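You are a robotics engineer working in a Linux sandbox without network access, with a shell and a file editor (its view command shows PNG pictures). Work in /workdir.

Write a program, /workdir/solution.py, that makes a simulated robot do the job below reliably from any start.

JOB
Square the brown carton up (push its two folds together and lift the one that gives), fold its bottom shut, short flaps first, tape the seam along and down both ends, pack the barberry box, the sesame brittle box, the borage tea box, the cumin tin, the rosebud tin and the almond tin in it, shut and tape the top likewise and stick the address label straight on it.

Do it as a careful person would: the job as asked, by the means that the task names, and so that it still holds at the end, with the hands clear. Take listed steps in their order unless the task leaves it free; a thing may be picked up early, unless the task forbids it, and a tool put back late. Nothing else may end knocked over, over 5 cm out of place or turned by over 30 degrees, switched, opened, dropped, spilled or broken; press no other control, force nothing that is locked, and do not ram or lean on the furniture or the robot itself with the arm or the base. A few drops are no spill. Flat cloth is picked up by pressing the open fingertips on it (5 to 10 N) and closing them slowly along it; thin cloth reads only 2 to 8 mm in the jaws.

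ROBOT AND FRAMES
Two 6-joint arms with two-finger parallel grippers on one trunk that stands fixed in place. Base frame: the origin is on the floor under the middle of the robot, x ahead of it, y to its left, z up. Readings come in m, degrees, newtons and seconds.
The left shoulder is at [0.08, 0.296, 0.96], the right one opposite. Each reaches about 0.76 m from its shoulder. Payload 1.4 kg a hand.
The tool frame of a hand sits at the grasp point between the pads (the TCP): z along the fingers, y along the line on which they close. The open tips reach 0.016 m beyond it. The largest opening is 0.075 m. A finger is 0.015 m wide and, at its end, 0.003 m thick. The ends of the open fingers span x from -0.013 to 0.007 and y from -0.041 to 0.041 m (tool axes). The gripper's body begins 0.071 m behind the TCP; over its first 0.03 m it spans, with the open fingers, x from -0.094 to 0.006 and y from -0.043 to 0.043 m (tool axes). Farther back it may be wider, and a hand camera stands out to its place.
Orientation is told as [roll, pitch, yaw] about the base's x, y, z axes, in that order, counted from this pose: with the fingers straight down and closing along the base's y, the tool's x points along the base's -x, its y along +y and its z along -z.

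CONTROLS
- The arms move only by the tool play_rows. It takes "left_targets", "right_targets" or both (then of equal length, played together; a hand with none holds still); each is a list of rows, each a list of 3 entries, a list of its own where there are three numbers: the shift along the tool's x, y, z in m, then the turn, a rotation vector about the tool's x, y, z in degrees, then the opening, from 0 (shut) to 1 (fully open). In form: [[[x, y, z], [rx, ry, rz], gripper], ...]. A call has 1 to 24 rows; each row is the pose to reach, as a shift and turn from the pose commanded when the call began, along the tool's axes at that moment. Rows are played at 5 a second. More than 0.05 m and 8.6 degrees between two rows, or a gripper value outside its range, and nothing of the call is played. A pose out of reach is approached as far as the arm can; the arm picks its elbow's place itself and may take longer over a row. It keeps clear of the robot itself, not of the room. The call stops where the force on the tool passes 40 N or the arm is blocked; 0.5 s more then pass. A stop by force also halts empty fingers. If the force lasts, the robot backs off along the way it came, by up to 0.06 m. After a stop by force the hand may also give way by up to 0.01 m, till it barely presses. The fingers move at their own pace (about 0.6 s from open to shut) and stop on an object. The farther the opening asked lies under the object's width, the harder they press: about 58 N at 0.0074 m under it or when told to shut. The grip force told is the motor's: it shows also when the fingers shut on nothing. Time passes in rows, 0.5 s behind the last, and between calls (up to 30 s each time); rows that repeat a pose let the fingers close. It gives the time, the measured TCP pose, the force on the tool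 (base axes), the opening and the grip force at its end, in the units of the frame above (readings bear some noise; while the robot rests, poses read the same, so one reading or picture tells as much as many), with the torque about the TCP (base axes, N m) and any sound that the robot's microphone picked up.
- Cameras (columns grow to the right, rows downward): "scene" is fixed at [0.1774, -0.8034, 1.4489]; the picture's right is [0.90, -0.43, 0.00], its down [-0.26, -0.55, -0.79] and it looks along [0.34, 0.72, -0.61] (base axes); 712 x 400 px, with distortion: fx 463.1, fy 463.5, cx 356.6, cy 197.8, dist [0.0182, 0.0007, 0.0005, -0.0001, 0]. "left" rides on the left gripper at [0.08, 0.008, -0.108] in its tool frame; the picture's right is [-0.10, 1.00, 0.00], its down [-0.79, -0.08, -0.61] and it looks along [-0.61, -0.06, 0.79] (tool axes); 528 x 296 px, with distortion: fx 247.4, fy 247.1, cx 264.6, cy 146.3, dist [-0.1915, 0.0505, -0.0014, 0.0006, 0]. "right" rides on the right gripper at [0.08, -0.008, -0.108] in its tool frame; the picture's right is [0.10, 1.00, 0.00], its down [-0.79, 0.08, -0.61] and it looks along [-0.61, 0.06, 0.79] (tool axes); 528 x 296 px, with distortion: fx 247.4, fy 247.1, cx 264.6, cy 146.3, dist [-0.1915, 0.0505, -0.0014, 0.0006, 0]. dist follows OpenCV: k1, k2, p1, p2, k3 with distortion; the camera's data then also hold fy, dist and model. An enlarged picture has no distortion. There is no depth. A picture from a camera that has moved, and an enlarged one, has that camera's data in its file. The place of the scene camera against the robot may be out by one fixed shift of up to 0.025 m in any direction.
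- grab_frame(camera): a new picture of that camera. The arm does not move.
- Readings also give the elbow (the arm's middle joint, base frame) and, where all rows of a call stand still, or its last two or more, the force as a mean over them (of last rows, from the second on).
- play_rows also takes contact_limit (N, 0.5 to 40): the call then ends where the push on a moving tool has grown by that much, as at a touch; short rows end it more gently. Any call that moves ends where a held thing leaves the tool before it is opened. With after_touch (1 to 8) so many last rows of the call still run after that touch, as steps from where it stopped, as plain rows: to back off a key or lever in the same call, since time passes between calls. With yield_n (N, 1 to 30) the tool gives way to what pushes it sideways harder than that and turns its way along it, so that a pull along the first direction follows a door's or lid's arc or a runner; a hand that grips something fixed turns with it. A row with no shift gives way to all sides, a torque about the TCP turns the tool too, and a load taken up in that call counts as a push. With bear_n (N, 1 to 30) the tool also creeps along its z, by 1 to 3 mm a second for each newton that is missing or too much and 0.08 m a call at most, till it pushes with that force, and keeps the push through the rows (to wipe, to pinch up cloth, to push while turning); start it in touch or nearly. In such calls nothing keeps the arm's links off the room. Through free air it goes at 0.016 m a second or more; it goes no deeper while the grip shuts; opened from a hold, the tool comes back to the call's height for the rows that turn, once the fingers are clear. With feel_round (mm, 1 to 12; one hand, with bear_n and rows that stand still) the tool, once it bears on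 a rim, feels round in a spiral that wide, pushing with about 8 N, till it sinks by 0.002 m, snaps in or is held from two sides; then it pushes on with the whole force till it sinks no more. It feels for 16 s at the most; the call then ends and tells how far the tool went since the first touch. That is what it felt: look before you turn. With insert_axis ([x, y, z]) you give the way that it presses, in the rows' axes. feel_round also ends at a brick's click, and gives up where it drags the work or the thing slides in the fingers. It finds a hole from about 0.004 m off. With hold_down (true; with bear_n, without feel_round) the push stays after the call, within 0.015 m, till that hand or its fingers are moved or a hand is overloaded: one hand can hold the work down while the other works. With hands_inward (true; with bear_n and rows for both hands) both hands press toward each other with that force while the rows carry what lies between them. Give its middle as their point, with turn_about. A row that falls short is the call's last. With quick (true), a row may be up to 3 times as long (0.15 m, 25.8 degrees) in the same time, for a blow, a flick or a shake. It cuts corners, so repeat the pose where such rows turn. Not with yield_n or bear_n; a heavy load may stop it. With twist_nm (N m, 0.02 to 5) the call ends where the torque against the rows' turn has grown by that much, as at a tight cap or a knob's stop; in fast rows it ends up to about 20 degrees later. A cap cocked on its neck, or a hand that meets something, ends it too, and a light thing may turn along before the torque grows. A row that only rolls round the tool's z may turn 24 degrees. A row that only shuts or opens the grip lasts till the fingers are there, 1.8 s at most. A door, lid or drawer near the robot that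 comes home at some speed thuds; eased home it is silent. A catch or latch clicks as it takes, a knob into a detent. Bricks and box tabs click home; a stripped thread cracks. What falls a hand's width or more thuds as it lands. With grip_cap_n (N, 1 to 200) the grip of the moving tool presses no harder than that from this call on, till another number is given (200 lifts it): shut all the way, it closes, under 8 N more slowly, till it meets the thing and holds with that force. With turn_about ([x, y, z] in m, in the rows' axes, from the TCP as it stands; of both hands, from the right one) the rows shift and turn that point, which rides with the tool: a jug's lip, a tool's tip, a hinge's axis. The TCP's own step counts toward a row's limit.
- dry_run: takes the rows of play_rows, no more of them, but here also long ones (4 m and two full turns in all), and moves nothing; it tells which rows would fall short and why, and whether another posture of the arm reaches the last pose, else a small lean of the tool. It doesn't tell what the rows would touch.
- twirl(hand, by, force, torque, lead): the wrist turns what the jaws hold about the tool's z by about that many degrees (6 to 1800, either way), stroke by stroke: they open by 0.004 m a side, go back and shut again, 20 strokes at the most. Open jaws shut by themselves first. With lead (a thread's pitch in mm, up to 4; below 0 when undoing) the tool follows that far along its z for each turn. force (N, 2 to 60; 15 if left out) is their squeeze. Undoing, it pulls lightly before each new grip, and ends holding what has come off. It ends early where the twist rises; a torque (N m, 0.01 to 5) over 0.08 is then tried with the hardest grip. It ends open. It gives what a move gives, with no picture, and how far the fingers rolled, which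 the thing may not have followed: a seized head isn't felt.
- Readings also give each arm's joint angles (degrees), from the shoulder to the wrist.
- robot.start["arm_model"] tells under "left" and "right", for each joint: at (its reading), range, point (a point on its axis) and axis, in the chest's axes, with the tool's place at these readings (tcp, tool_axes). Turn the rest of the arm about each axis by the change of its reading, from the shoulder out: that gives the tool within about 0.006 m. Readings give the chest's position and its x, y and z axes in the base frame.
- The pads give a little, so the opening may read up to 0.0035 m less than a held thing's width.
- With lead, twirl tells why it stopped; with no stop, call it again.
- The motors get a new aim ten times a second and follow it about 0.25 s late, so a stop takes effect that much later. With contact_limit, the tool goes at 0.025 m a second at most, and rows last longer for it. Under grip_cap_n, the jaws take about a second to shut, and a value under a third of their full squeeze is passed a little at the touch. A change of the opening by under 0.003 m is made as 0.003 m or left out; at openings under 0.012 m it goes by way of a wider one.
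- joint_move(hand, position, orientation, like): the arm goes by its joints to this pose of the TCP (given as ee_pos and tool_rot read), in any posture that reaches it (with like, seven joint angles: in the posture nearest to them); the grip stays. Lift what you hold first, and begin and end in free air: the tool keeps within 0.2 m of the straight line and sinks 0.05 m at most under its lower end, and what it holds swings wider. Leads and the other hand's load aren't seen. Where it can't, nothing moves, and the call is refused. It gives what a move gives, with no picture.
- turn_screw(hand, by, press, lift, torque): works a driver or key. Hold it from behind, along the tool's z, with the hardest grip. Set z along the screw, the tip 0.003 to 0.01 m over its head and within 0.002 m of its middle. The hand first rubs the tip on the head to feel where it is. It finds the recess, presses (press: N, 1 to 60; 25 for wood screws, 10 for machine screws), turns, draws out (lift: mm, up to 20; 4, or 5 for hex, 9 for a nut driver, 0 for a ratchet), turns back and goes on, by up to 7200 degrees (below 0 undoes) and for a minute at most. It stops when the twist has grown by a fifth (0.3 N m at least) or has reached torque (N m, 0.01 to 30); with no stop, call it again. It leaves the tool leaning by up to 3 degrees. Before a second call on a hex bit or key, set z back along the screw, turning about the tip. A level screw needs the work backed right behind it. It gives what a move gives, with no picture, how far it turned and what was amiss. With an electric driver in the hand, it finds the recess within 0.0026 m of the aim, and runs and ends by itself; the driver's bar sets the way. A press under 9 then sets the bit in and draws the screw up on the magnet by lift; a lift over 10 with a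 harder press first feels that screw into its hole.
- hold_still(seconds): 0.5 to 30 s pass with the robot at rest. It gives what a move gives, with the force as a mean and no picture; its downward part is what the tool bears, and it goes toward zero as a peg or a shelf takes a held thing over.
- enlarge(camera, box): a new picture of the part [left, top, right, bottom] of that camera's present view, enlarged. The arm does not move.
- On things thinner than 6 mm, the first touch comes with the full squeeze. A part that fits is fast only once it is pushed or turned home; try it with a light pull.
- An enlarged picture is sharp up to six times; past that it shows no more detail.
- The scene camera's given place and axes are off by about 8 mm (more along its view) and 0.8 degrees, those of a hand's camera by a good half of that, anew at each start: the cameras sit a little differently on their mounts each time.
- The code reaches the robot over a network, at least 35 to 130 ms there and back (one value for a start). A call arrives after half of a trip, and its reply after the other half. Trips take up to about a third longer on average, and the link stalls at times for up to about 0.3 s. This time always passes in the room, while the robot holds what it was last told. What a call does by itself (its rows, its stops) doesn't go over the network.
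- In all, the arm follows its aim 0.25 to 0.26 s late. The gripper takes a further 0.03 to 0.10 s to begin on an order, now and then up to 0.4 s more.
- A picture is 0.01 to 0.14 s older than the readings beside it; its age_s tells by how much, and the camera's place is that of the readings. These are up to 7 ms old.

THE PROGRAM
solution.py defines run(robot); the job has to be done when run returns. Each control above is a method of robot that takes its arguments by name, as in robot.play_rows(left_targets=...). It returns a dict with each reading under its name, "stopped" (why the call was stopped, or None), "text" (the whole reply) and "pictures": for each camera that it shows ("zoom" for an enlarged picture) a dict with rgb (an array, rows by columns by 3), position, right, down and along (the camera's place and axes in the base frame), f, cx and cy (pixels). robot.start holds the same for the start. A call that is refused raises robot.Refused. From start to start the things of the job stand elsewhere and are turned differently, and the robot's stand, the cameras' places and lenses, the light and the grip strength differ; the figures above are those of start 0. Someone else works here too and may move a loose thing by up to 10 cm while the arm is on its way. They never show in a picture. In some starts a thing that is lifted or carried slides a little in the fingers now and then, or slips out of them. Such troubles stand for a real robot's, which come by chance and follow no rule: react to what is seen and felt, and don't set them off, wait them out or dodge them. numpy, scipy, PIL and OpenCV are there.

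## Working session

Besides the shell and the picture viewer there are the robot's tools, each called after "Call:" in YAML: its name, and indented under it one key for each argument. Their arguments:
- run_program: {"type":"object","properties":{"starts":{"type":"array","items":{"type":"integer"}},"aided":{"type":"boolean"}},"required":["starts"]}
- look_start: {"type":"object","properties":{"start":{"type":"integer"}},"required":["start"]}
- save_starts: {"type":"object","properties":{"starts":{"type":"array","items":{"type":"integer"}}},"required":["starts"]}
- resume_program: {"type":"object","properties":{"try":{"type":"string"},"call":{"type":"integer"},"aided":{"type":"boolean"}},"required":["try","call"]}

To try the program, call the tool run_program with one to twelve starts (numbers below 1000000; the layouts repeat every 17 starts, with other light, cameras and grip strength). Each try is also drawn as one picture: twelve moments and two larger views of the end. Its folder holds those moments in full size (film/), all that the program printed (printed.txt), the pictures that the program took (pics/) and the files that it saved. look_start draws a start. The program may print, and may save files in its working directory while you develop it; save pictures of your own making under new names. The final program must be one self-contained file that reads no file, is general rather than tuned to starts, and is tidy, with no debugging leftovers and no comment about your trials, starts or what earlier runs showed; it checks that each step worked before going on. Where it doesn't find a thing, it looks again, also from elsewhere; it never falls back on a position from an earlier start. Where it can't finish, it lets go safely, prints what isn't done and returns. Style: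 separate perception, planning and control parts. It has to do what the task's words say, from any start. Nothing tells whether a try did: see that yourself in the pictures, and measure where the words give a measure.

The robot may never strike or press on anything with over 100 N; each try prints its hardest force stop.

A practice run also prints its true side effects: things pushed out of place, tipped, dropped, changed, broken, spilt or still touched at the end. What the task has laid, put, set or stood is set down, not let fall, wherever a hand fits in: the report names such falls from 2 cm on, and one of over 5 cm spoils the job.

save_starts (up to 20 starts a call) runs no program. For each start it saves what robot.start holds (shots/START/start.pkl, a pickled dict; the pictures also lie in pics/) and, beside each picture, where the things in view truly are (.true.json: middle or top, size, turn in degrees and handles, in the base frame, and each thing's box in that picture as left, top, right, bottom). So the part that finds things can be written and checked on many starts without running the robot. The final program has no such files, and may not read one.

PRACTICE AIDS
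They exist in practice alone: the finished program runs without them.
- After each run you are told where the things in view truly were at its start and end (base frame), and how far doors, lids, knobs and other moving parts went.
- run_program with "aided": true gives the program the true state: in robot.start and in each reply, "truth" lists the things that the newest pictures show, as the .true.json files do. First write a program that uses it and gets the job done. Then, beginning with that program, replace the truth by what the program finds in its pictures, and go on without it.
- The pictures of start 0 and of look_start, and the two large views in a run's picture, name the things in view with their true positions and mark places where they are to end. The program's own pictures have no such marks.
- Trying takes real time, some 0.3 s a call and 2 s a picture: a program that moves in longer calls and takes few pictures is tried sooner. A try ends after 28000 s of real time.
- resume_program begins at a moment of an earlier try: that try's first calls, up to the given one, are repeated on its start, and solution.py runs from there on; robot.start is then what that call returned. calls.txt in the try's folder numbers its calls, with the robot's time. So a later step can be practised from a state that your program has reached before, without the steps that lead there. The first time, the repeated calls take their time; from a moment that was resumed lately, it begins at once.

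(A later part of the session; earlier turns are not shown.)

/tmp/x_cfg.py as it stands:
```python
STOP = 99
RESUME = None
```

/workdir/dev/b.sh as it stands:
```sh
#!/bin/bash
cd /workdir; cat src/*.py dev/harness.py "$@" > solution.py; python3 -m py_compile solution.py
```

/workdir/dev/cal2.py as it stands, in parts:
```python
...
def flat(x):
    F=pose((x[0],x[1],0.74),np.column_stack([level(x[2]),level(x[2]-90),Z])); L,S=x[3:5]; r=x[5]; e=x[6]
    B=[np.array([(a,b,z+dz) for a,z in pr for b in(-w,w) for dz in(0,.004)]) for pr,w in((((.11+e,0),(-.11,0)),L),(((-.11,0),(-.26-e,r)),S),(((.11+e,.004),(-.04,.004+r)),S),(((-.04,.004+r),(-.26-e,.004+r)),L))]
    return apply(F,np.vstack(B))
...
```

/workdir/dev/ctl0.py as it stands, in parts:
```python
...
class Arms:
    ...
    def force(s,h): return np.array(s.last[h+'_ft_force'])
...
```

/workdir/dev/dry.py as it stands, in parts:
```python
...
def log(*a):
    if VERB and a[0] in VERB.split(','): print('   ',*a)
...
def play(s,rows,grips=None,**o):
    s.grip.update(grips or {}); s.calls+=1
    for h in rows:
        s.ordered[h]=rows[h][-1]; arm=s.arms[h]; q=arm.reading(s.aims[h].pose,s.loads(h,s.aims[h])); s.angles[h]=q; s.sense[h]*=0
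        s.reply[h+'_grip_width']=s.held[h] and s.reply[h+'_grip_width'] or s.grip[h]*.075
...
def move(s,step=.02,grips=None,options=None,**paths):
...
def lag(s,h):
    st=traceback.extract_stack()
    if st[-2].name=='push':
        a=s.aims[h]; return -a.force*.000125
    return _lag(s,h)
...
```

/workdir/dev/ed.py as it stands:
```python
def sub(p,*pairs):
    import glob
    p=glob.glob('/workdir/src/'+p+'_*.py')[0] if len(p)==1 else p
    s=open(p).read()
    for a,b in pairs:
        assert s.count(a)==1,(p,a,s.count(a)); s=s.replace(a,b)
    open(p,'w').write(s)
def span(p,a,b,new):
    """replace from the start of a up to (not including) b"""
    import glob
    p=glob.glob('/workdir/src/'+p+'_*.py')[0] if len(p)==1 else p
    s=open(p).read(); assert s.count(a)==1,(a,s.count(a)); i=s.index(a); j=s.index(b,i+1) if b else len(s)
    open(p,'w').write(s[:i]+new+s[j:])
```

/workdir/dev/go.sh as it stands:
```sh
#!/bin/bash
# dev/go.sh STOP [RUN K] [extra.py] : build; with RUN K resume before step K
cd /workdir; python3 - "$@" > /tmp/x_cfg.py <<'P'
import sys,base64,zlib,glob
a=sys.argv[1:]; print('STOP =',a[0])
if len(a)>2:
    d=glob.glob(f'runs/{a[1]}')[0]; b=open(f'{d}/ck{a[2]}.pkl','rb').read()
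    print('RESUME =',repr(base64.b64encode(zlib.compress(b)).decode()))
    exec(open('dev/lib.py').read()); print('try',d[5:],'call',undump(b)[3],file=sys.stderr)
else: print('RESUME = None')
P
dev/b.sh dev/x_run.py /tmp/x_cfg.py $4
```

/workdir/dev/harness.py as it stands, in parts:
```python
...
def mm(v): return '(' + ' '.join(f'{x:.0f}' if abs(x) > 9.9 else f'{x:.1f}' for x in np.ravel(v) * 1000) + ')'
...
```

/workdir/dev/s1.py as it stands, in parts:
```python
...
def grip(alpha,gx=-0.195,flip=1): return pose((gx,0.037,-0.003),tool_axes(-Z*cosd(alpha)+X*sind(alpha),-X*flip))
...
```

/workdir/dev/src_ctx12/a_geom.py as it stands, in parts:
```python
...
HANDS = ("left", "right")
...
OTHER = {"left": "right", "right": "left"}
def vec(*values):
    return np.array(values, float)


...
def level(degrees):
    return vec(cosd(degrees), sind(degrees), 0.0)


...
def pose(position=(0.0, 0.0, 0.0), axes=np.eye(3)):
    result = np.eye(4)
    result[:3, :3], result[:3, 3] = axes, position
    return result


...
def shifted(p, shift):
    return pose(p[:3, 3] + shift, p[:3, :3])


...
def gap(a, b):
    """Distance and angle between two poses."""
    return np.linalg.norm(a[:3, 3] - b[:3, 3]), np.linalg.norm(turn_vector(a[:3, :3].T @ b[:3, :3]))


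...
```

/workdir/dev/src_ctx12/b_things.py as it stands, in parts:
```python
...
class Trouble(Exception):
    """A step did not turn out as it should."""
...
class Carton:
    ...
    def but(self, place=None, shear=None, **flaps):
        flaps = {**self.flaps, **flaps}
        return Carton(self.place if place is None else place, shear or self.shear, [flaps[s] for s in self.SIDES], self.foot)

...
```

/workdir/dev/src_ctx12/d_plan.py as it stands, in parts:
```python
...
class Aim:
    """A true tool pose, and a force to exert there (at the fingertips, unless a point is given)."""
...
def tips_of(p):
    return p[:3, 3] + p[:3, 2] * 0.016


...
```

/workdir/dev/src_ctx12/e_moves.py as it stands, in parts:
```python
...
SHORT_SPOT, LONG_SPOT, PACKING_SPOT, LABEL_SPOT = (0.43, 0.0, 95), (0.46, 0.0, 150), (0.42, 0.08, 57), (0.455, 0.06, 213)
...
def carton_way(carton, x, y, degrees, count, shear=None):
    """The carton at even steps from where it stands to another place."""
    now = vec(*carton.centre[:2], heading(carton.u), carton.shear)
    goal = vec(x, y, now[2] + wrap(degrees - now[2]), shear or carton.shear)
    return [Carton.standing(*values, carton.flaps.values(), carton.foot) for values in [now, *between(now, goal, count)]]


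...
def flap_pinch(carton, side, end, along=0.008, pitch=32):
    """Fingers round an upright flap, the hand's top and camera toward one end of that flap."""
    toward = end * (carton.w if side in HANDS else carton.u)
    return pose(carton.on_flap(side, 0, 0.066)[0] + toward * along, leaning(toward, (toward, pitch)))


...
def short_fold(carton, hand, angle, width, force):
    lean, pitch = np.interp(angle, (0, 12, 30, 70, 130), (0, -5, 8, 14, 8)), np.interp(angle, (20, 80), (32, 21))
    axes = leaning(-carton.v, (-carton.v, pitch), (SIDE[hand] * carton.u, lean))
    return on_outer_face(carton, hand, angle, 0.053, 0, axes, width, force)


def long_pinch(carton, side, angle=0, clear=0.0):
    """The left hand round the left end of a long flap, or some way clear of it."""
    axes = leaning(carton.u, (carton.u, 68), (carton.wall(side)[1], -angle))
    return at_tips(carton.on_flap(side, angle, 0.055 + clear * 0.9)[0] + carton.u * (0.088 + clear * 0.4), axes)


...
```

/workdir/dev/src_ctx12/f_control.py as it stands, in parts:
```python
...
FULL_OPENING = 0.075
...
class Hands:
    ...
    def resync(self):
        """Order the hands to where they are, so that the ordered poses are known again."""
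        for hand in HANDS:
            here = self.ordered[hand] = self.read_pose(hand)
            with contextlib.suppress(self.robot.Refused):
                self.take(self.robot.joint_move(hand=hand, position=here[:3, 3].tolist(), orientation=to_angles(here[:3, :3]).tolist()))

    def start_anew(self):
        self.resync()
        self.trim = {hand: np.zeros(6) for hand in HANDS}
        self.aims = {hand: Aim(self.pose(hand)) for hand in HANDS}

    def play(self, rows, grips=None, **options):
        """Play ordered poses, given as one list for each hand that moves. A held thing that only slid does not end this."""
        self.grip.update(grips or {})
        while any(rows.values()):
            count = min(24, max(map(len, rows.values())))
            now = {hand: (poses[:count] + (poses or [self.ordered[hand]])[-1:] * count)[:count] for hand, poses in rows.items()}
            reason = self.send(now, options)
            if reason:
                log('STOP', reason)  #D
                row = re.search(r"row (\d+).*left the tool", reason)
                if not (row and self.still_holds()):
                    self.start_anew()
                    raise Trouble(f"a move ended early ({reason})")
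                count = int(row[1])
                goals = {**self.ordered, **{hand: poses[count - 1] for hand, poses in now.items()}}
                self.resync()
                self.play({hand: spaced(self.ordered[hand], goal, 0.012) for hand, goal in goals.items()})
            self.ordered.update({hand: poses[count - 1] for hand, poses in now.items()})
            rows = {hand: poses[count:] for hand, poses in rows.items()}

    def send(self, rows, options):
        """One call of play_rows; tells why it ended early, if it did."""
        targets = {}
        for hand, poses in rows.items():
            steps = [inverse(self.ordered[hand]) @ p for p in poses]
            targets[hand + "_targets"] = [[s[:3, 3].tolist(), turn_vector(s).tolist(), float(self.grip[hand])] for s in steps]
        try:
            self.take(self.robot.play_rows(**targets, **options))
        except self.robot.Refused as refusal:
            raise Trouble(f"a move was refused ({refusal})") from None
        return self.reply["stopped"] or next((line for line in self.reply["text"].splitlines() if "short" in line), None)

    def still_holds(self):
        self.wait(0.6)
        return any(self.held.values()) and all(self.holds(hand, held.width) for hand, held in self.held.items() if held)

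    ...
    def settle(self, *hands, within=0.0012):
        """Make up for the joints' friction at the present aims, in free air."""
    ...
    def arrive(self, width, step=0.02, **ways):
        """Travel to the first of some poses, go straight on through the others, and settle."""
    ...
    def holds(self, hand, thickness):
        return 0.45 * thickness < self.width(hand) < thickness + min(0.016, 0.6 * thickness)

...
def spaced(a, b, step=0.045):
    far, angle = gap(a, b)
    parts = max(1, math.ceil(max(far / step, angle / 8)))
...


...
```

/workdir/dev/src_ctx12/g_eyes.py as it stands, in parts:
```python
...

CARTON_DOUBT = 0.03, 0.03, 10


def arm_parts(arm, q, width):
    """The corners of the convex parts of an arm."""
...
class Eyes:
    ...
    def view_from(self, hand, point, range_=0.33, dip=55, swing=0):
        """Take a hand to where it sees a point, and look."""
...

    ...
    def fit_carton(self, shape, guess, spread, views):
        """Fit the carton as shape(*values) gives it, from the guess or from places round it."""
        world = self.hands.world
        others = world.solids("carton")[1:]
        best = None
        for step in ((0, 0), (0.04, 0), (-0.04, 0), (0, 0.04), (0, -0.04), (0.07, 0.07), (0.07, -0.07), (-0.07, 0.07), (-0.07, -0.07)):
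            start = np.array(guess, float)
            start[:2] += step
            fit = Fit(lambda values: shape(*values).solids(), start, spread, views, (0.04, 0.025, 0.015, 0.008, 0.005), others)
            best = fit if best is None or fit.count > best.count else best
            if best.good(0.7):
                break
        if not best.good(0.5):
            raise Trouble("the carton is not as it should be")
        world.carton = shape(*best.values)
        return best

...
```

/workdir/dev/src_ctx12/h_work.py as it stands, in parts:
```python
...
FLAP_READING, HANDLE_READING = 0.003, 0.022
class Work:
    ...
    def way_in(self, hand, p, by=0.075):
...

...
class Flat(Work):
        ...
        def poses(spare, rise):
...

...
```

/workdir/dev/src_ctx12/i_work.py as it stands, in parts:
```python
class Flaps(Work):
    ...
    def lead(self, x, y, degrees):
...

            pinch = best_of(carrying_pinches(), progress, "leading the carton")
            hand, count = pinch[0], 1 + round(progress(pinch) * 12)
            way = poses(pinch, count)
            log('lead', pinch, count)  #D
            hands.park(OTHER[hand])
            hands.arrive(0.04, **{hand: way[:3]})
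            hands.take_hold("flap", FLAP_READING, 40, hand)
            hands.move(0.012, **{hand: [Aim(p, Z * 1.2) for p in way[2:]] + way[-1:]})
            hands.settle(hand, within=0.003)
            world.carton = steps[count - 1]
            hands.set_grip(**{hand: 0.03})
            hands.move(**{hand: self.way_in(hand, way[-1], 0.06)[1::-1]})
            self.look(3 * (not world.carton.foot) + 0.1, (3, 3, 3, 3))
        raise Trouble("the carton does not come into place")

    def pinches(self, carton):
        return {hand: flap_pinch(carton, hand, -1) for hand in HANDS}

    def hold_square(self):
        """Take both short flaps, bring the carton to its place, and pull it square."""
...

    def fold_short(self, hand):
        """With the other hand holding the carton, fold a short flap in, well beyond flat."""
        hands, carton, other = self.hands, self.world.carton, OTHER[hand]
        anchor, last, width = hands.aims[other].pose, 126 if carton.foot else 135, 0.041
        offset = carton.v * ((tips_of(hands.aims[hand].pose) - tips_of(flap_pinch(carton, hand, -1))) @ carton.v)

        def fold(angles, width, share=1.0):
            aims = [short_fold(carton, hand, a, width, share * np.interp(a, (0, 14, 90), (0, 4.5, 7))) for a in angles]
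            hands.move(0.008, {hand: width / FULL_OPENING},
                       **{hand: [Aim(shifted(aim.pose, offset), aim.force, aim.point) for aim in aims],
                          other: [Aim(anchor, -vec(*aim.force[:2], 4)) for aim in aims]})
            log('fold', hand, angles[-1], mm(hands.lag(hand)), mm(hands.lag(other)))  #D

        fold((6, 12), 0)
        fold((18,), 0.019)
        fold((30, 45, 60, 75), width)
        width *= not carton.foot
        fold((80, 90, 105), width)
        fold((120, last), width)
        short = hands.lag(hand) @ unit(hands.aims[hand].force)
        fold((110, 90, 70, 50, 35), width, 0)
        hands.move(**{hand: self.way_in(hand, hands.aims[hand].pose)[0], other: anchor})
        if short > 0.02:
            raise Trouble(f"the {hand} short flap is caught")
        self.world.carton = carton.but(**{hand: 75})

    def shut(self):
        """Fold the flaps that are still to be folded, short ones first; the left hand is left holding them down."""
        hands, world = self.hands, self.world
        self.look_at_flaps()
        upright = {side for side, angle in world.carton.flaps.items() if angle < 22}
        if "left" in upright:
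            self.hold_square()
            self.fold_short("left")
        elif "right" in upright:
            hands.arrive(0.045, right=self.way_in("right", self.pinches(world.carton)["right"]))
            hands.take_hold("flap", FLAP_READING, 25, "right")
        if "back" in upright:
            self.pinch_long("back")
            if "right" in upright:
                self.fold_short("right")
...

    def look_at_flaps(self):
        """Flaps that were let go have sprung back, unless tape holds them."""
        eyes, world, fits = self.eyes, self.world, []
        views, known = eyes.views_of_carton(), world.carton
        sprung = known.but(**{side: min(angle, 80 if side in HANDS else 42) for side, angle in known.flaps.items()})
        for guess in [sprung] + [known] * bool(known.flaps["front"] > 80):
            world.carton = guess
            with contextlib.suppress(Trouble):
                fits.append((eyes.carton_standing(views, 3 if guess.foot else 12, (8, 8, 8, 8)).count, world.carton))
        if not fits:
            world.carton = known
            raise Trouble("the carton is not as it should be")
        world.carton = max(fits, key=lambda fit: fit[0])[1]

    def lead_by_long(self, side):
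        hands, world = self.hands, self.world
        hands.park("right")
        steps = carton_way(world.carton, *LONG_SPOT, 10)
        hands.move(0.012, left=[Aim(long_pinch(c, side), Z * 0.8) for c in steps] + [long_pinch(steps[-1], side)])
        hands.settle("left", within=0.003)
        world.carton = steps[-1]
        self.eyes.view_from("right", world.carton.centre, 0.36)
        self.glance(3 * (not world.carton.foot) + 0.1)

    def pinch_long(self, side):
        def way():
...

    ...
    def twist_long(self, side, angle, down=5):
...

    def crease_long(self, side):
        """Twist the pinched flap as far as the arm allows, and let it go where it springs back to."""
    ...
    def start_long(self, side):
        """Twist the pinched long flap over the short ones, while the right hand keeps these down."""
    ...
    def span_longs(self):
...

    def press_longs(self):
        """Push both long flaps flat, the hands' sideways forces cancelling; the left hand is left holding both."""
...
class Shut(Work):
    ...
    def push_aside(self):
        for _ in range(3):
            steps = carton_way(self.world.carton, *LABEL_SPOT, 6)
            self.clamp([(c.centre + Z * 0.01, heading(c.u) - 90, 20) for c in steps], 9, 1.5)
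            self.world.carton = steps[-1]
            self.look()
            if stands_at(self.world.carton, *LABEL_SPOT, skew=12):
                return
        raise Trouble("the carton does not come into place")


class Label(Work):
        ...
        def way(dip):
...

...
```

View /workdir/runs/091_start8/film.png

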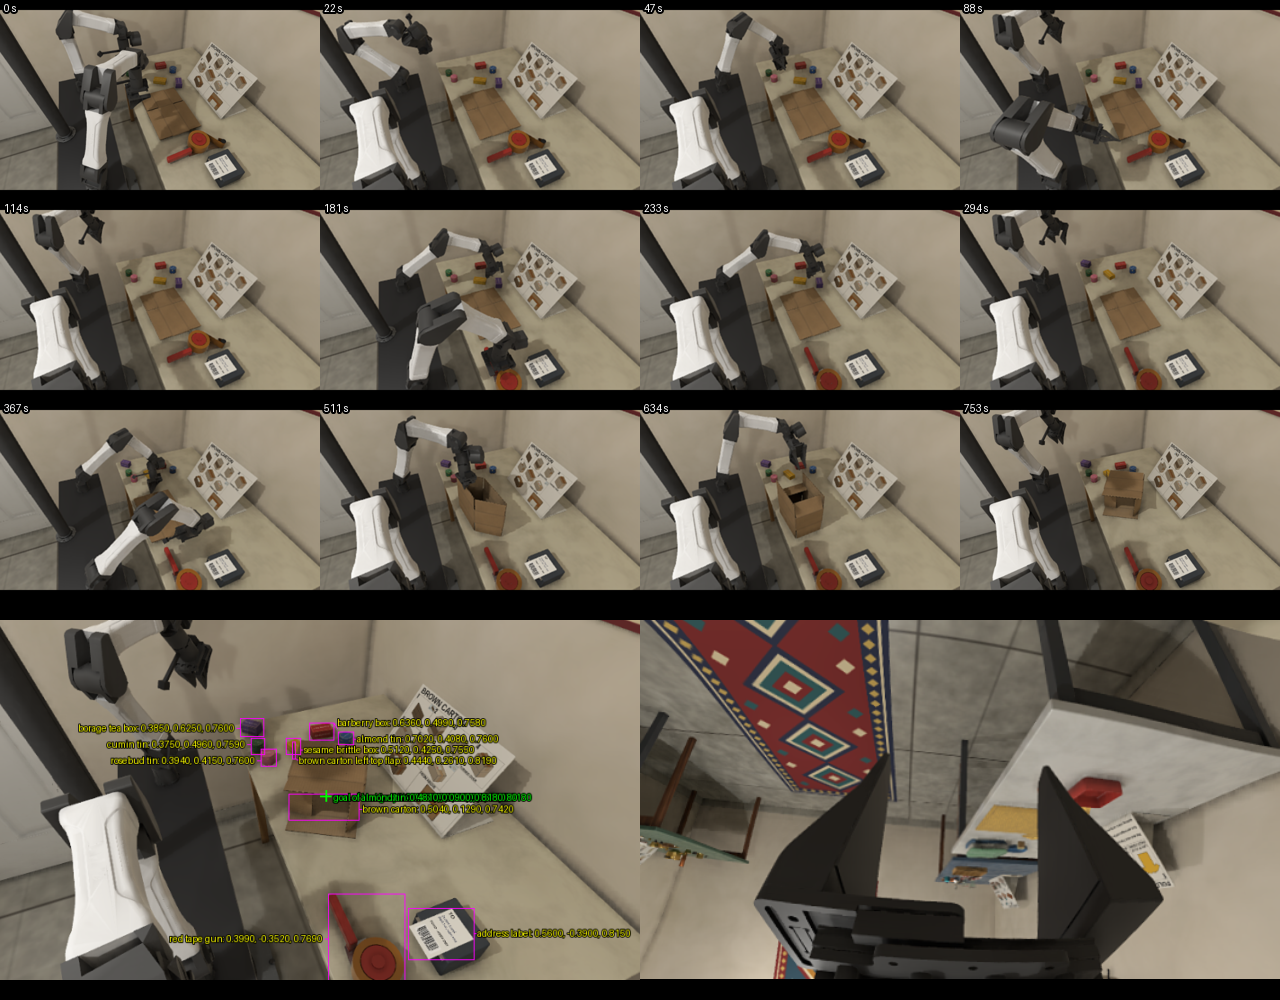

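```bash
cd /workdir && awk '/short flap is caught/,0' runs/091_start8/log.txt | head -12 | cut -c1-190; sed -n '/^    def hand_room/,$p' src/h_work.py | sed -n '/def free_places/,$p'
```

```text
[313] FAIL Trouble('the right short flap is caught') close:2573>shut:2351>fold_short:2334
[316] state C(429 6.0 911) y-84 t90 sh87 b:81,28,-0,1 t:-1,0,1,0
[330] FIT (430 -0.3) [95.3 87.7 76.1 26.1 -0.8  1.8] moved (1.4 2.5) n567 s0.96 err (0.3 -2.4 0.5) -0.7d
[334] FIT (429 -0.4) [95.2 87.7 76.2 29.  -1.1  1.5] moved (-0.8 -0.2) n424 s0.98 err (-0.5 -2.3 0.5) -0.8d
[346] FIT (463 -0.7) [150.   87.5  76.2  29.   -1.1   1.5] moved (2.7 -0.7) n470 s0.99 err (0.4 -2.7 0.5) -1.0d
[358] creased back 76
[364] FAIL Trouble('the carton is not as it should be') close:2573>shut:2357>pinch_long:2393>glance:2255>carton_standing:1842>fit_carton:2859>fit_carton:1812
[367] state C(481 90 818) y-30 t0 sh87 b:80,29,1,-11 t:-15,0,1,1
[380] FAIL Trouble('the carton is not as it should be') close:2573>shut:2340>look_at_flaps:2375
[383] state C(481 90 818) y-30 t0 sh87 b:80,29,1,-11 t:-15,0,1,1
[393] FAIL Trouble('the carton is not as it should be') close:2573>shut:2340>look_at_flaps:2375
[396] state C(481 90 818) y-30 t0 sh87 b:80,29,1,-11 t:-15,0,1,1
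    def free_places(self, name, reserved):
        """Places on the table's left part, the roomiest and handiest first."""
        world = self.world
        others = Obstacles(world.solids(name)[1:])
        options = []
        for x, y in itertools.product(np.arange(0.24, 0.68, 0.025), np.arange(0.2, 0.7, 0.025)):
            point = vec(x, y, TABLE + GOODS[name].half[2])
            ball, radial = np.r_[point, GOODS[name].half[0]][None], point - ARM_BASE["left"]
            room = min(balls_apart(ball, reserved) * 3 - 0.045, others.distance(ball), world.room_on_table(point) * 2 - 0.07)
            if room > 0.02:
                cost = abs(np.linalg.norm(radial[:2]) - 0.38) * 0.2 - min(room, 0.055)
                options += [(cost + abs(skew) * 0.0003, lying(x, y, heading(radial) + 90 + skew, point[2])) for skew in (0, 25, -25)]
        return [place for _, place in sorted(options, key=lambda option: option[0])]

    def plan_fetch(self, name, reserved):
        """Ease, hand, grip, closing pose and new place for moving a good."""
        place, targets, best = self.world.places[name], self.free_places(name, reserved), (0, None, None, None, None)
        targets = list(itertools.islice((t for t in targets if self.packable(name, t)), 8)) or targets[::1 + len(targets) // 16]
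        for (grip, closing), hand in itertools.product(fetching_grips(name), HANDS):
            first = self.grip_ease(name, hand, place @ closing)
            for target, spin in itertools.product(targets if first > best[0] else (), spins_of(name)):
                turned = target @ pose(axes=turn(Z, spin))
                ease = min(first, self.grip_ease(name, hand, turned @ grip))
                if ease > best[0]:
                    best = ease, hand, grip, closing, turned
                if ease == first:
                    break
            if best[0] > 0.7:
                break
        return best

    def fetch(self, name, reserved):
        plans = []

        def plan():
            plans.append(best_of([self.plan_fetch(name, reserved)], lambda found: found[0], f"the {name}"))
            return plans[-1][1:4]

        hand = self.pick(name, plan, width_of(name), self.opening(name), self.SQUEEZE, self.WEIGHT)
        log('fetch', name, hand, plans[-1][0], plans[-1][4][:2, 3], self.hands.width(hand))  #D
        self.put(hand, plans[-1][4])

    def pack(self, name):
        world, hands, flaps = self.world, self.hands, Flaps(self.hands, self.eyes)
        if name == self.on_its_way and self.inside(name):
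            world.places.pop(name, None)
            return
        self.on_its_way = name
        flaps.lead(*packing_spot(name))
        hands.park("right")
        self.eyes.seek(name, "left")
        if not self.packable(name, world.places[name]):
            self.fetch(name, self.work_room())

        def plan():
            ease, spin = self.packing_spin(name, world.places[name])
            if ease <= 0:
                raise Trouble(f"there is no room to take the {name}")
            return "left", packing_grip(name, spin), packing_grip(name, spin)

        self.pick(name, plan, width_of(name), self.opening(name), self.SQUEEZE, self.WEIGHT)
        arm = hands.arms["left"]
        hands.travel("left", way_into_carton(arm, world.carton, name)[0])
        flaps.glance()
        if not stands_at(world.carton, *packing_spot(name), 0.035):
            raise Trouble("the carton has moved")
        way = way_into_carton(arm, world.carton, name)
        hands.move(left=way[:2])
        hands.settle("left")
        hands.move(left=way[2:])
        hands.check_hold(name, width_of(name), "left")
        log('packed', name, mm(hands.lag('left')), hands.width('left'))  #D
        hands.set_grip(left=width_of(name) + 0.006)
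        hands.held["left"] = None
        hands.move(left=way[::-1])
        if not (self.eyes.sees_inside(name) or self.inside(name)):
            raise Trouble(f"the {name} is not to be seen in the carton")

    def inside(self, name):
        self.eyes.view_from("left", self.world.carton.centre, 0.3, 80)
        return self.eyes.sees_inside(name)


class Flat(Work):
    """From the flat carton to a tube that stands."""

    lying = None

    def look(self):
        """See whether the carton lies flat, lies opened, or stands."""
        world = self.world
        known = self.lying = world.carton if world.carton.up[2] < 0.5 else self.lying
        front, stood = (*known.wall("front")[0][:2], heading(known.u)), stood_up(known)
        guesses = [(Carton.on_side, (*front, shear), (*CARTON_DOUBT, 2 if shear < 10 else 15)) for shear in (known.shear, 2, 22, 50)]
        standing = [(Carton.standing, (*stood.centre[:2], heading(stood.u), 48), (*CARTON_DOUBT, 12))] * bool(known.shear > 35)
        self.eyes.carton_among(self.eyes.views_of_carton(), *(guesses + standing if known is world.carton else standing + guesses))

    def plan_lift(self, carton, without):
        """The ease, hand and lean for standing a squared carton up."""
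        def ease(hand, lean):
            grip = lifting_grip(carton, hand, lean)
            way = [backed(grip, 0.04), grip] + standing_up(carton, hand, lean)
            return self.ease({hand: way}, FULL_OPENING, "carton", *without, enough=0.01) - abs(lean - 30) * 0.005

        return max((ease(hand, lean) - 0.05 * (hand == "left"), hand, lean) for hand in HANDS for lean in (30, 40, 50))

    def spot(self):
        """Where the flat carton is to be squared."""
        now = self.world.carton
        x, y = now.wall("front")[0][:2]

        def ease(carton):
            poses = [fold_pushers(carton, angle=angle, spare=spare) for angle, spare in ((0, 0.02), (50, 0), (110, 0))]
            pushing = self.ease({hand: [p[hand] for p in poses] for hand in HANDS}, 0, "carton", *GOODS, enough=0.012)
            return min(pushing, self.plan_lift(carton.opened(52), GOODS)[0] * 1.6) if pushing > 0 else pushing

        places = sorted(itertools.product((0.445, 0.46), np.arange(0.02, 0.25, 0.02)), key=lambda p: math.hypot(p[0] - x, p[1] - y))
        options = [now] * bool(0.43 < x < 0.47 and abs(heading(now.u) - 90) < 8) + [Carton.on_side(*p, 90, now.shear) for p in places]
        return best_of(options, ease, "squaring the carton", 0.8)

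    @staticmethod
    def sliding(start, goal):
        """Steps of the flat carton: first to its left, then round and on."""
        a, b = (vec(*c.wall("front")[0][:2], heading(c.u)) for c in (start, goal))
        aside = vec(a[0], max(a[1], b[1]), a[2])
        return [Carton.on_side(*values, start.shear) for values in (a, *between(a, aside, 2), *between(aside, b, 4))]

    def swept(self):
        """Balls that fill the room which the flat carton and the left hand will need."""
        steps = self.sliding(self.world.carton, self.spot())
        hand = [put(fold_pushers(c, spare=0.02)["left"], hand_balls(0)) for c in (steps[0], steps[-1])]
        return np.vstack([balls_of(c.solids()) for c in steps[::2]] + hand)

    def pushing_plan(self, steps):
        """The fold_pushers' settings for as many of the steps as can be made in one go."""
        styles = sorted(itertools.product((38, 25, 12), (0, 20, -15, 35)), key=lambda style: abs(style[0] - 38) + abs(style[1]))
        for count in range(len(steps), 1, -1):
            def ease(hand, offset, lean, pitch):
                poses = [fold_pushers(c, (lean, lean), (pitch, pitch), offset, spare=0.012)[hand] for c in steps[:count]]
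                return self.ease({hand: poses}, 0, "carton", enough=0.012) - (abs(lean - 38) + abs(pitch)) * 0.004

            plans = [(offset, [max((ease(hand, offset, *style), *style) for style in styles) for hand in HANDS])
                     for offset in (0, 0.04, -0.04, 0.075, -0.075, 0.11, -0.11)]
            offset, (left, right) = max(plans, key=lambda plan: min(plan[1])[0] - abs(plan[0]))
            if min(left, right)[0] > 0.15:
                return steps[:count], ((left[1], right[1]), (left[2], right[2]), offset)
        raise Trouble("there is no room for the hands at the carton's folds")

    def reach_folds(self, *style, higher=0.0):
        """Bring the fingertips against the folds; tells how to shift them for the table's height as it was felt."""
        hands = self.hands

        def poses(spare, rise):
            return {hand: shifted(p, rise[hand]) for hand, p in fold_pushers(self.world.carton, *style, spare=spare).items()}

        near = fold_pushers(self.world.carton, *style, spare=0.013)
        hands.arrive(0, **{hand: self.way_in(hand, near[hand], 0.06) for hand in HANDS})
        hands.move(0.005, **{hand: Aim(shifted(p, Z * (TABLE + 0.001 - tips_of(p)[2])), -Z * 4) for hand, p in near.items()})
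        rise = {hand: Z * (np.clip(-hands.lag(hand)[2], -0.008, 0.008) + higher * (hand == "right")) for hand in HANDS}
        hands.move(0.005, **poses(0.013, rise))
        hands.move(0.004, **poses(0.002, rise))
        hands.settle(*HANDS, within=0.001)
        hands.move(0.003, **poses(-0.004, rise))
        log('rise', mm([r[2] for r in rise.values()]), [mm(hands.lag(h)) for h in HANDS])  #D
        return rise

    def leave_folds(self):
        hands, u = self.hands, self.world.carton.u
        hands.move(0.008, **{hand: shifted(hands.pose(hand), SIDE[hand] * u * 0.006 + Z * 0.004) for hand in HANDS})
        hands.move(**{hand: self.way_in(hand, hands.aims[hand].pose, 0.06)[0] for hand in HANDS})

    def slide(self):
        hands = self.hands
        for _ in range(5):
            goal = self.spot()
            if gap(goal.place, self.world.carton.place)[0] < 0.012 and gap(goal.place, self.world.carton.place)[1] < 6:
                return
            steps, style = self.pushing_plan(self.sliding(self.world.carton, goal))
            log('slide', len(steps), style, goal.wall('front')[0])  #D
            rise = self.reach_folds(*style)

            def aims(carton, force, spare=0.0):
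                return {hand: Aim(shifted(p, rise[hand] - Z * 0.001), -(SIDE[hand] * carton.u + Z * 0.2) * force)
                        for hand, p in fold_pushers(carton, *style, spare=spare).items()}

            hands.move(0.006, **aims(steps[0], 5))
            log('clamped', [mm(hands.lag(h)) for h in HANDS])  #D
            hands.move(0.012, **{hand: [aims(c, 5)[hand] for c in steps] for hand in HANDS})
            log('slid', [mm(hands.lag(h)) for h in HANDS])  #D
            self.world.carton = steps[-1]
            self.leave_folds()
            self.look()
        raise Trouble("the carton does not slide into place")

    def raise_tube(self):
        """The right fold gives only to a push on its very crease: the fingertip's height is corrected by each failure."""
        higher = 0.0008
        for _ in range(9):
            self.look()
            if self.world.carton.up[2] > 0.5:
                return
            if self.world.carton.shear > 35:
                self.stand_up()
            else:
                self.slide()
                higher += -0.0015 if self.push_folds(higher) else 0.0012
        raise Trouble("the carton does not open")

    def push_folds(self, higher):
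        """Push the folds together, lift the right one and lead it over beyond square; whether the fingertips came closer."""
        hands, carton = self.hands, self.world.carton
        rise = self.reach_folds(higher=higher)

        def push(angle, force, lift=0.06, step=0.005):
            """Tells how much closer the fingertips are than the folds would be at this angle."""
            poses = fold_pushers(carton, angle=angle)
            line = unit(tips_of(poses["right"]) - tips_of(poses["left"]))
            ways = (-carton.u - Z * 0.1, carton.u + Z * lift) if angle <= 45 else (-carton.u * 0.75 - Z * 0.25, -line)
            hands.move(step, **{hand: Aim(shifted(poses[hand], rise[hand]), way * force) for hand, way in zip(HANDS, ways)})
            closer = (hands.lag("right") - hands.lag("left")) @ line
            log('push', angle, force, mm(closer), mm(hands.lag('left')), mm(hands.lag('right')))  #D
            return closer - force * 0.00025

        flat = push(0, 5, -0.15)
        ramp = ((8, 6), (8, 9), (8, 12), (10, 17), (13, 19), (24, 14), (24, 17), (24, 21), (24, 25))
        if flat < 0.015 and not any(push(angle, force, 0.06 * (force > 6)) > flat + (0.003 if angle < 24 else -0.003) for angle, force in ramp):
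            push(0, 4, 0, 0.01)
            self.leave_folds()
            return False
        for angle, force in ((32, 8), (45, 5), (55, 4), (66, 4), (77, 4), (88, 4), (97, 4), (107, 4)):
            push(angle, force, step=0.008)
        left, right = (hands.aims[hand].pose for hand in HANDS)
        hands.move(0.008, left=left, right=shifted(right, (Z - carton.u) * 0.03))
        self.world.carton = carton.opened(52)
        hands.move(left=self.way_in("left", left)[0], right=relaxed(hands.arms["right"], shifted(right, Z * 0.03 - carton.u * 0.13)))
        return True

    def stand_up(self):
        """Lift the tube by its upper bottom flap, until it stands bottom up."""
        hands, carton = self.hands, self.world.carton
        _, hand, lean = self.plan_lift(carton, ())
        hands.park(OTHER[hand])
        grip = lifting_grip(carton, hand, lean)
        hands.arrive(FULL_OPENING, **{hand: [backed(grip, 0.04), grip]})
        hands.move(0.007, {hand: 0}, {"grip_cap_n": 25}, **{hand: shifted(grip, Z * 0.045)})
        way = standing_up(carton, hand, lean)
        hands.move(**{hand: shifted(grip, Z * 0.06)})
        hands.take_hold("flap", FLAP_READING, 25, hand)
        hands.move(0.012, **{hand: way})
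        hands.check_hold("flap", FLAP_READING, hand)
        self.world.carton = stood_up(carton)
        hands.set_grip(**{hand: 0.04})
        hands.move(**{hand: self.way_in(hand, way[-1], 0.065)[1::-1]})
```

```bash
cd /workdir && cat dev/ed.py && grep -h "STOP" runs/08[0-9]*/log.txt runs/09*/log.txt | sed 's/^\[[0-9]*\] //' | cut -c1-200 | sort | uniq -c | sort -rn | head -20; cat src/d_plan.py | sed -n '1,120p'
```

```text
def sub(p,*pairs):
    import glob
    p=glob.glob('/workdir/src/'+p+'_*.py')[0] if len(p)==1 else p
    s=open(p).read()
    for a,b in pairs:
        assert s.count(a)==1,(p,a,s.count(a)); s=s.replace(a,b)
    open(p,'w').write(s)
def span(p,a,b,new):
    """replace from the start of a up to (not including) b"""
    import glob
    p=glob.glob('/workdir/src/'+p+'_*.py')[0] if len(p)==1 else p
    s=open(p).read(); assert s.count(a)==1,(a,s.count(a)); i=s.index(a); j=s.index(b,i+1) if b else len(s)
    open(p,'w').write(s[:i]+new+s[j:])
      2 STOP stopped in row 5 (left hand): the held thing left the tool; the commanded pose is now the measured one
      1 STOP stopped in row 5 (right hand): the held thing left the tool; the commanded pose is now the measured one
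      1 STOP stopped in row 5 (right hand): the force on the tool passed its limit at 40 N (the readings are from after the stop); the commanded pose is now the measured one
      1 STOP stopped in row 4 (left hand): the held thing left the tool; the commanded pose is now the measured one
      1 STOP stopped in row 3 (left hand): the held thing left the tool; the commanded pose is now the measured one
      1 STOP stopped in row 18 (left hand): the arm was blocked; the commanded pose is now the measured one
      1 STOP stopped in row 1 (right hand): the force on the tool passed its limit at 45 N (the readings are from after the stop); the commanded pose is now the measured one
      1 STOP left hand out of reach, approached as far as the arm can: row 8 (row 8: the arm would meet the robot's body; short by 0.003 m and 3.0 degrees)


# ======================================================================================
# Planning: clearance, routes through free air, places to look from
# ======================================================================================

BODY = [slab((-0.2, -0.45, 0), (0.172, 0.45, 0.89))] + [
    Solid(pose(base), (0.07, 0.07, 0.07), round_=True) for base in ARM_BASE.values()]
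JOINT_REACH = np.radians(vec(0.55, 0.55, 0.42, 0.26, 0.2, 0.14))  # metres of movement per degree, at the most
CAMERA_IN_TOOL = vec(0.08, 0, -0.108)


class Obstacles:
    def __init__(self, solids):
        into = np.array([inverse(s.place) for s in solids])
        self.turns, self.shifts = into[:, :3, :3].transpose(0, 2, 1), into[:, None, :3, 3]
        self.halves, self.round = np.array([s.half for s in solids])[:, None], np.array([s.round for s in solids])

    def distance(self, balls):
        local = np.abs(balls[:, :3] @ self.turns + self.shifts)
        local[self.round, :, 0] = np.hypot(local[self.round, :, 0], local[self.round, :, 1])
        local[self.round, :, 1] = 0
        beyond = local - self.halves
        return np.min(np.sqrt(np.sum(np.maximum(beyond, 0) ** 2, axis=2)) + np.minimum(beyond.max(2), 0) - balls[:, 3])


BODY_OBSTACLES = Obstacles(BODY)


def balls_apart(a, b):
    return np.min(distance.cdist(a[:, :3], b[:, :3]) - a[:, 3:] - b[:, 3])


class Space:
    """The room that one arm has among the things, the robot's body and the other arm."""

    def __init__(self, arm, width, solids, other, carried=None):
        self.arm, self.width, self.other, self.carried = arm, width, other, carried
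        self.obstacles = Obstacles(solids)

    def clearance(self, q):
        balls = arm_balls(self.arm, q, self.width, self.carried)
        wrist_out = (balls[-LINK_BALLS - 3, :3] - ARM_BASE[self.arm.hand]) @ level(q[0])
        least = min(self.obstacles.distance(balls), BODY_OBSTACLES.distance(balls[:-LINK_BALLS]), wrist_out - 0.04)
        return least if self.other is None else min(least, balls_apart(balls, self.other) - 0.005)

    def ease(self, poses, enough=0.02):
        """How comfortably the tool takes these poses: 1 is ample, under 0 is not at all."""
        joints = [self.arm.joints(p) for p in poses]
        least = min(1.0, min(margin - 1 for _, margin in joints) / 10)
        return least if least < 0 else min(least, min(self.clearance(q) for q, _ in joints) / enough)

    def route(self, start, goal, wanted=0.025):
        """Joint angles to pass through, or None."""
        ends = [(q, min(wanted, self.clearance(q)) - 0.003) for q in (start, goal)]

        def span(a, b):
            return np.abs(a - b) @ JOINT_REACH

        def advance(a, b):
            """The farthest free point from a toward b."""
            length, gone, reached = span(a, b), 0.0, a
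            while True:
                q = a + (b - a) * min(1.0, gone / max(length, 1e-9))
                spare = self.clearance(q) - min(wanted, *[least + 0.12 * span(q, end) for end, least in ends])
                if spare < 0:
                    return reached
                if gone >= length:
                    return b
                reached, gone = q, gone + spare + 0.008

        if advance(start, goal) is goal:
            return [goal]
        random = np.random.default_rng(0)
        low, high = JOINT_LOW + self.arm.offsets + 4, JOINT_HIGH + self.arm.offsets - 4
        trees = [[(start, None)], [(goal, None)]]
        for attempt in range(1500):
            ours, theirs = trees[attempt % 2], trees[1 - attempt % 2]
            around = ours[random.integers(len(ours))][0]
            target = np.clip(around + random.normal(size=6) * vec(20, 20, 20, 25, 25, 25) * random.uniform(0.2, 1.5), low, high)
            if target[2] < 25:
                continue
            near = min(ours, key=lambda node: span(node[0], target))
            q = advance(near[0], target)
            if span(q, near[0]) < 0.015:
                continue
            ours.append((q, near))
            near = min(theirs, key=lambda node: span(node[0], q))
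            if advance(near[0], q) is q:
                path = branch(ours[-1])[::-1] + branch(near)
                return shortened(path[::-1] if attempt % 2 else path, advance)[1:]
        return None


def branch(node):
    return [] if node is None else [node[0]] + branch(node[1])


def shortened(path, advance):
    result, k = [path[0]], 0
    while k < len(path) - 1:
        k = next((j for j in range(len(path) - 1, k + 1, -1) if advance(path[k], path[j]) is path[j]), k + 1)
        result.append(path[k])
    return result


class Aim:
    """A true tool pose, and a force to exert there (at the fingertips, unless a point is given)."""

    def __init__(self, p, force=(0, 0, 0), point=None):
        self.pose, self.force, self.point = p, np.asarray(force, float), tips_of(p) if point is None else point


def ease_of(arms, ways, solids, width, enough=0.02, carried=None):
    """Space.ease for the poses of one hand, or of both in step."""
    least = min(Space(arms[hand], width, solids, None, carried).ease(poses, enough) for hand, poses in ways.items())
    if least > 0 and len(ways) == 2:
        balls = [[arm_balls(arms[hand], arms[hand].joints(p)[0], width) for p in ways[hand]] for hand in HANDS]
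        least = min(least, min(map(balls_apart, *balls)) / 0.02)
    return least
```

```bash
cd /workdir && cat > /tmp/e1.py <<'E'
exec(open('dev/ed.py').read())
span('f','    def play(self, rows, grips=None','    def send(self','''    def play(self, rows, grips=None, **options):
        """Play ordered poses, given as one list for each hand that moves."""
        self.grip.update(grips or {})
        while any(rows.values()):
            rows = {hand: spaced(self.ordered[hand], poses[0]) + poses[1:] if poses else [] for hand, poses in rows.items()}
            count = min(24, max(map(len, rows.values())))
            now = {hand: (poses[:count] + (poses or [self.ordered[hand]])[-1:] * count)[:count] for hand, poses in rows.items()}
            reason = self.send(now, options)
            if reason:
                count = self.carry_on(reason, now)
            else:
                self.ordered.update({hand: poses[-1] for hand, poses in now.items()})
            rows = {hand: poses[count:] for hand, poses in rows.items()}

    def carry_on(self, reason, rows):
        """A call may end early without harm, if a held thing only slid or a row fell a little short. Gives the rows done."""
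        log('STOP', reason)  #D
        row = re.search(r"row (\\d+)", reason)
        short = re.search(r"(\\w+) hand out of reach.*short by ([\\d.]+) m and ([\\d.]+) deg", reason)
        harmless = float(short[2]) < 0.01 and float(short[3]) < 8 if short else "left the tool" in reason and self.still_holds()
        if not (row and harmless):
            self.start_anew()
            raise Trouble(f"a move ended early ({reason})")
        goals = {**self.ordered, **{hand: poses[int(row[1]) - 1] for hand, poses in rows.items()}}
        self.resync()
        self.play({hand: spaced(self.ordered[hand], goal, 0.012) for hand, goal in goals.items() if not short or hand != short[1]})
        return int(row[1])

''')
sub('i',('''            hands.move(0.012, **{hand: [Aim(p, Z * 1.2) for p in way[2:]] + way[-1:]})
            hands.settle(hand, within=0.003)
            world.carton = steps[count - 1]
''','''            self.drag(hand, steps[:count], way[2:], 1.2)
'''),
('''    def pinches(self, carton):
''','''    def drag(self, hand, steps, poses, lift):
        """Take the carton through its steps with the hand that pinches a flap; it ends where that hand got to."""
        hands = self.hands
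        try:
            hands.move(0.012, **{hand: [Aim(p, Z * lift) for p in poses] + poses[-1:]})
            hands.settle(hand, within=0.003)
        finally:
            self.world.carton = steps[np.argmin([gap(hands.pose(hand), p) @ vec(1, 0.001) for p in poses])]

    def pinches(self, carton):
'''),
('''        hands.move(0.012, left=[Aim(long_pinch(c, side), Z * 0.8) for c in steps] + [long_pinch(steps[-1], side)])
        hands.settle("left", within=0.003)
        world.carton = steps[-1]
''','''        self.drag("left", steps, [long_pinch(c, side) for c in steps], 0.8)
'''))
span('i','    def fold_short(self, hand):','    def look_at_flaps','''    def fold_short(self, hand):
        """With the other hand holding the carton, fold a short flap in, well beyond flat."""
        hands, carton, other = self.hands, self.world.carton, OTHER[hand]
        anchor, width, offset = hands.aims[other].pose, 0.041, np.zeros(3)

        def fold(angles, width, share=1.0):
            aims = [short_fold(carton, hand, a, width, share * np.interp(a, (0, 14, 90), (0, 4.5, 7))) for a in angles]
            hands.move(0.008, {hand: width / FULL_OPENING},
                       **{hand: [Aim(shifted(aim.pose, offset), aim.force, aim.point) for aim in aims],
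                          other: [Aim(anchor, -vec(*aim.force[:2], 4)) for aim in aims]})
            log('fold', hand, angles[-1], mm(hands.lag(hand)), mm(hands.lag(other)))  #D
            if np.linalg.norm(hands.lag(hand)) > 0.032:
                raise Trouble(f"the {hand} short flap is caught")

        if hands.holds(hand, FLAP_READING):
            offset = carton.v * ((tips_of(hands.aims[hand].pose) - tips_of(flap_pinch(carton, hand, -1))) @ carton.v)
            fold((6, 12), 0)
            fold((18,), 0.019)
        else:
            hands.arrive(width, **{hand: self.way_in(hand, short_fold(carton, hand, carton.flaps[hand] - 8, width, 0).pose)})
        fold([angle for angle in (12, 30, 45, 60, 75) if angle > (carton.flaps[hand] if not offset.any() else 18)], width)
        width *= not carton.foot
        fold((80, 90, 105), width)
        fold((120, 126 if carton.foot else 135), width)
        fold((110, 90, 70, 50, 35), width, 0)
        hands.move(**{hand: self.way_in(hand, hands.aims[hand].pose)[0], other: anchor})
        self.world.carton = carton.but(**{hand: 75})

    def shut(self):
        """Fold the flaps that are still to be folded, short ones first; the left hand is left holding them down."""
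        world = self.world
        self.look_at_flaps()
        undone = {side for side, angle in world.carton.flaps.items() if angle < (58 if side in HANDS else 22)}
        if "left" in undone:
            self.hold_square()
            self.fold_short("left")
        if "back" in undone:
            square = world.carton
            self.pinch_long("back")
            if "right" in undone:
                world.carton = square
                self.twist_long("back", -5, 1)
                self.fold_short("right")
            self.lead_by_long("back")
            self.start_long("back")
            self.crease_long("back")
        if "front" in undone:
            self.eyes.view_from("right", world.carton.centre, 0.36)
            self.pinch_long("front")
            self.crease_long("front")
        if world.carton.flaps["front"] < 80:
            self.press_longs()
        else:
            self.span_longs()

''')
sub('i',('''            fold((18,), 0.019)
        else:
''','''            fold((18,), 0.019)
            begun = 18
        else:
'''),('''        anchor, width, offset = hands.aims[other].pose, 0.041, np.zeros(3)
''','''        anchor, begun, width, offset = hands.aims[other].pose, carton.flaps[hand], 0.041, np.zeros(3)
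'''),('short_fold(carton, hand, carton.flaps[hand] - 8, width, 0)','short_fold(carton, hand, begun - 8, width, 0)'),
('if angle > (carton.flaps[hand] if not offset.any() else 18)]','if angle > begun]'),
('''        steps = carton_way(world.carton, *LONG_SPOT, 10)
''','''        steps = carton_way(world.carton.but(**{side: 0}), *LONG_SPOT, 10)
'''),
('for c in steps], 9, 1.5)','for c in steps], 7.5, 1.5)'))
sub('g',('''        for step in ((0, 0), (0.04, 0), (-0.04, 0), (0, 0.04), (0, -0.04), (0.07, 0.07), (0.07, -0.07), (-0.07, 0.07), (-0.07, -0.07)):
            start = np.array(guess, float)
            start[:2] += step
''','''        for step in CARTON_SEARCH:
            start = np.array(guess, float)
            start[:3] += step
'''),('''CARTON_DOUBT = 0.03, 0.03, 10
''','''CARTON_DOUBT = 0.03, 0.03, 10
CARTON_SEARCH = [(0, 0, 0)] + [(*level(a)[:2] * (0.1 if a % 90 else 0.04), 0) for a in (0, 180, 90, 270, 45, 135, 225, 315)] + [
    (0, y, degrees) for degrees in (28, -28, 56, -56) for y in (0, 0.05, -0.05)]
'''))
E
python3 /tmp/e1.py; grep -n "def gap" -A4 src/a_geom.py; cat dev/dry.py | head -60
```

```text
93:def gap(a, b):
94-    """Distance and angle between two poses."""
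95-    return np.linalg.norm(a[:3, 3] - b[:3, 3]), np.linalg.norm(turn_vector(a[:3, :3].T @ b[:3, :3]))
96-
97-
# offline kinematic rehearsal: python3 dev/dry.py FROM TO layouts...
exec(open('dev/lib.py').read())
import traceback
VERB=os.environ.get('V')
def log(*a):
    if VERB and a[0] in VERB.split(','): print('   ',*a)
WARN=[]
def caller():
    f=[x for x in traceback.extract_stack() if 'work.py' in x.filename or 'job.py' in x.filename]
    return '>'.join(f'{x.name}:{x.lineno}' for x in f[-2:])
def play(s,rows,grips=None,**o):
    s.grip.update(grips or {}); s.calls+=1
    for h in rows:
        s.ordered[h]=rows[h][-1]; arm=s.arms[h]; q=arm.reading(s.aims[h].pose,s.loads(h,s.aims[h])); s.angles[h]=q; s.sense[h]*=0
        s.reply[h+'_grip_width']=s.held[h] and s.reply[h+'_grip_width'] or s.grip[h]*.075
Hands.play=play
_order=Hands.order
def order(s,h,aim):
    try: return _order(s,h,aim)
    except Trouble as e: raise Trouble(f'{e} q={np.round(s.arms[h].joints(aim.pose)[0])} m={s.arms[h].joints(aim.pose)[1]:.0f} p={np.round(aim.pose[:3,3],2)} from {np.round(s.joints(h))}')
Hands.order=order
_move=Hands.move
def move(s,step=.02,grips=None,options=None,**paths):
    P={h:[s.aims[h].pose]+[(a.pose if isinstance(a,Aim) else a) for a in (w if isinstance(w,list) else [w])] for h,w in paths.items()}
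    n=max(map(len,P.values())); P={h:w+w[-1:]*(n-len(w)) for h,w in P.items()}; O=Obstacles(s.world.solids('carton')[1:]); res={}
    for k in range(n-1):
      for t in(.5,1):
        B={h:s.balls(h) for h in HANDS}
        for h in P:
            q,m=s.arms[h].joints(blend(P[h][k],P[h][k+1],t)); B[h]=arm_balls(s.arms[h],q,s.width(h),s.held[h] and s.held[h].balls)
            O=Obstacles(s.world.solids('carton',*[n for n,p in s.world.places.items() if n!=LABEL and gap(p,s.aims[h].pose)[0]<(.3 if n==GUN and 'put' in caller()+'put'*('pick' in caller()) else .11 if 'put' in caller() or 'pick' in caller() else 0)]+[LABEL]*('stick' in caller()))[1:])
            for key,v,lim in(('reach',m,2),('body',BODY_OBSTACLES.distance(B[h][:-LINK_BALLS])*1e3,5),('things',O.distance(B[h])*1e3,4)):
                if v<lim: res[h[0]+key]=min(res.get(h[0]+key,99),round(v))
        d=balls_apart(*B.values())*1e3
        if d<10: res['arms']=min(res.get('arms',99),round(d))
    if res: WARN.append((caller(),res))
    _move(s,step,grips,options,**paths)
Hands.move=move
Hands.wait=Hands.settle=lambda s,*a,**k:None
def hold(s,what,t,sq,*hs):
    for h in hs: s.reply[h+'_grip_width']=t; s.grip[h]=0
Hands.take_hold=hold; Hands.check_hold=lambda *a:None
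Eyes.view=Eyes.scene_at=lambda *a,**k:None; Eyes.spot=lambda *a:True; Eyes.fit_carton=lambda *a:type('F',(),{'count':1,'good':lambda *a:True}); Eyes.sees_label_on_feeder=lambda s:False
Eyes.follow_gun=lambda s:None; Eyes.sees_inside=Eyes.seam_taped=Hands.heard=lambda *a:True; Label.seen_at=lambda s,p:(s.eyes.view_from('right',p[:3,3],.3,70),p)[1]
_tip=Shut.tip
def tip(s):
    second=s.world.carton.up[2]<.5; _tip(s)
    if second: s.world.carton=Carton.standing(.413,0,180,foot=90)
Shut.tip=tip
LABEL_SPOT=(.458,.06,float(os.environ.get('LS',213)))
_lag=Hands.lag
def lag(s,h):
    st=traceback.extract_stack()
    if st[-2].name=='push':
        a=s.aims[h]; return -a.force*.000125
    return _lag(s,h)
Hands.lag=lag
a,b=int(sys.argv[1]),int(sys.argv[2]); ims=[]
for n in map(int,sys.argv[3:] or range(17)):
    H,E=load(f'dev/w{n}.pkl' if a==1 else f'/tmp/dry{n}_{a}.pkl')[:2]; W=H.world; H.calls=0; out=[]; T=time.time()
```

```bash
cd /workdir && (timeout 250 python3 dev/dry.py 1 17 4 & timeout 250 python3 dev/dry.py 1 17 10; wait) 2>&1 | cut -c1-260 | tail -30; dev/go.sh 99
```

```text
4 109s calls 498   3 took 19   4: close:341>tape:319 arms 9   4 took 37   5: tip:394>clamp:356 rreach 1; tip:394>clamp:358 rreach 1; tip:394>clamp:359 rreach 0   12: close:341>tape:319 arms 9   12 took 32
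10 109s calls 481   3 took 20   4: close:341>tape:319 arms 9   4 took 36   5: tip:394>clamp:356 rreach -1; tip:394>clamp:358 rreach -1; tip:394>clamp:359 rreach -2   12: close:341>tape:319 arms 9   12 took 33
```

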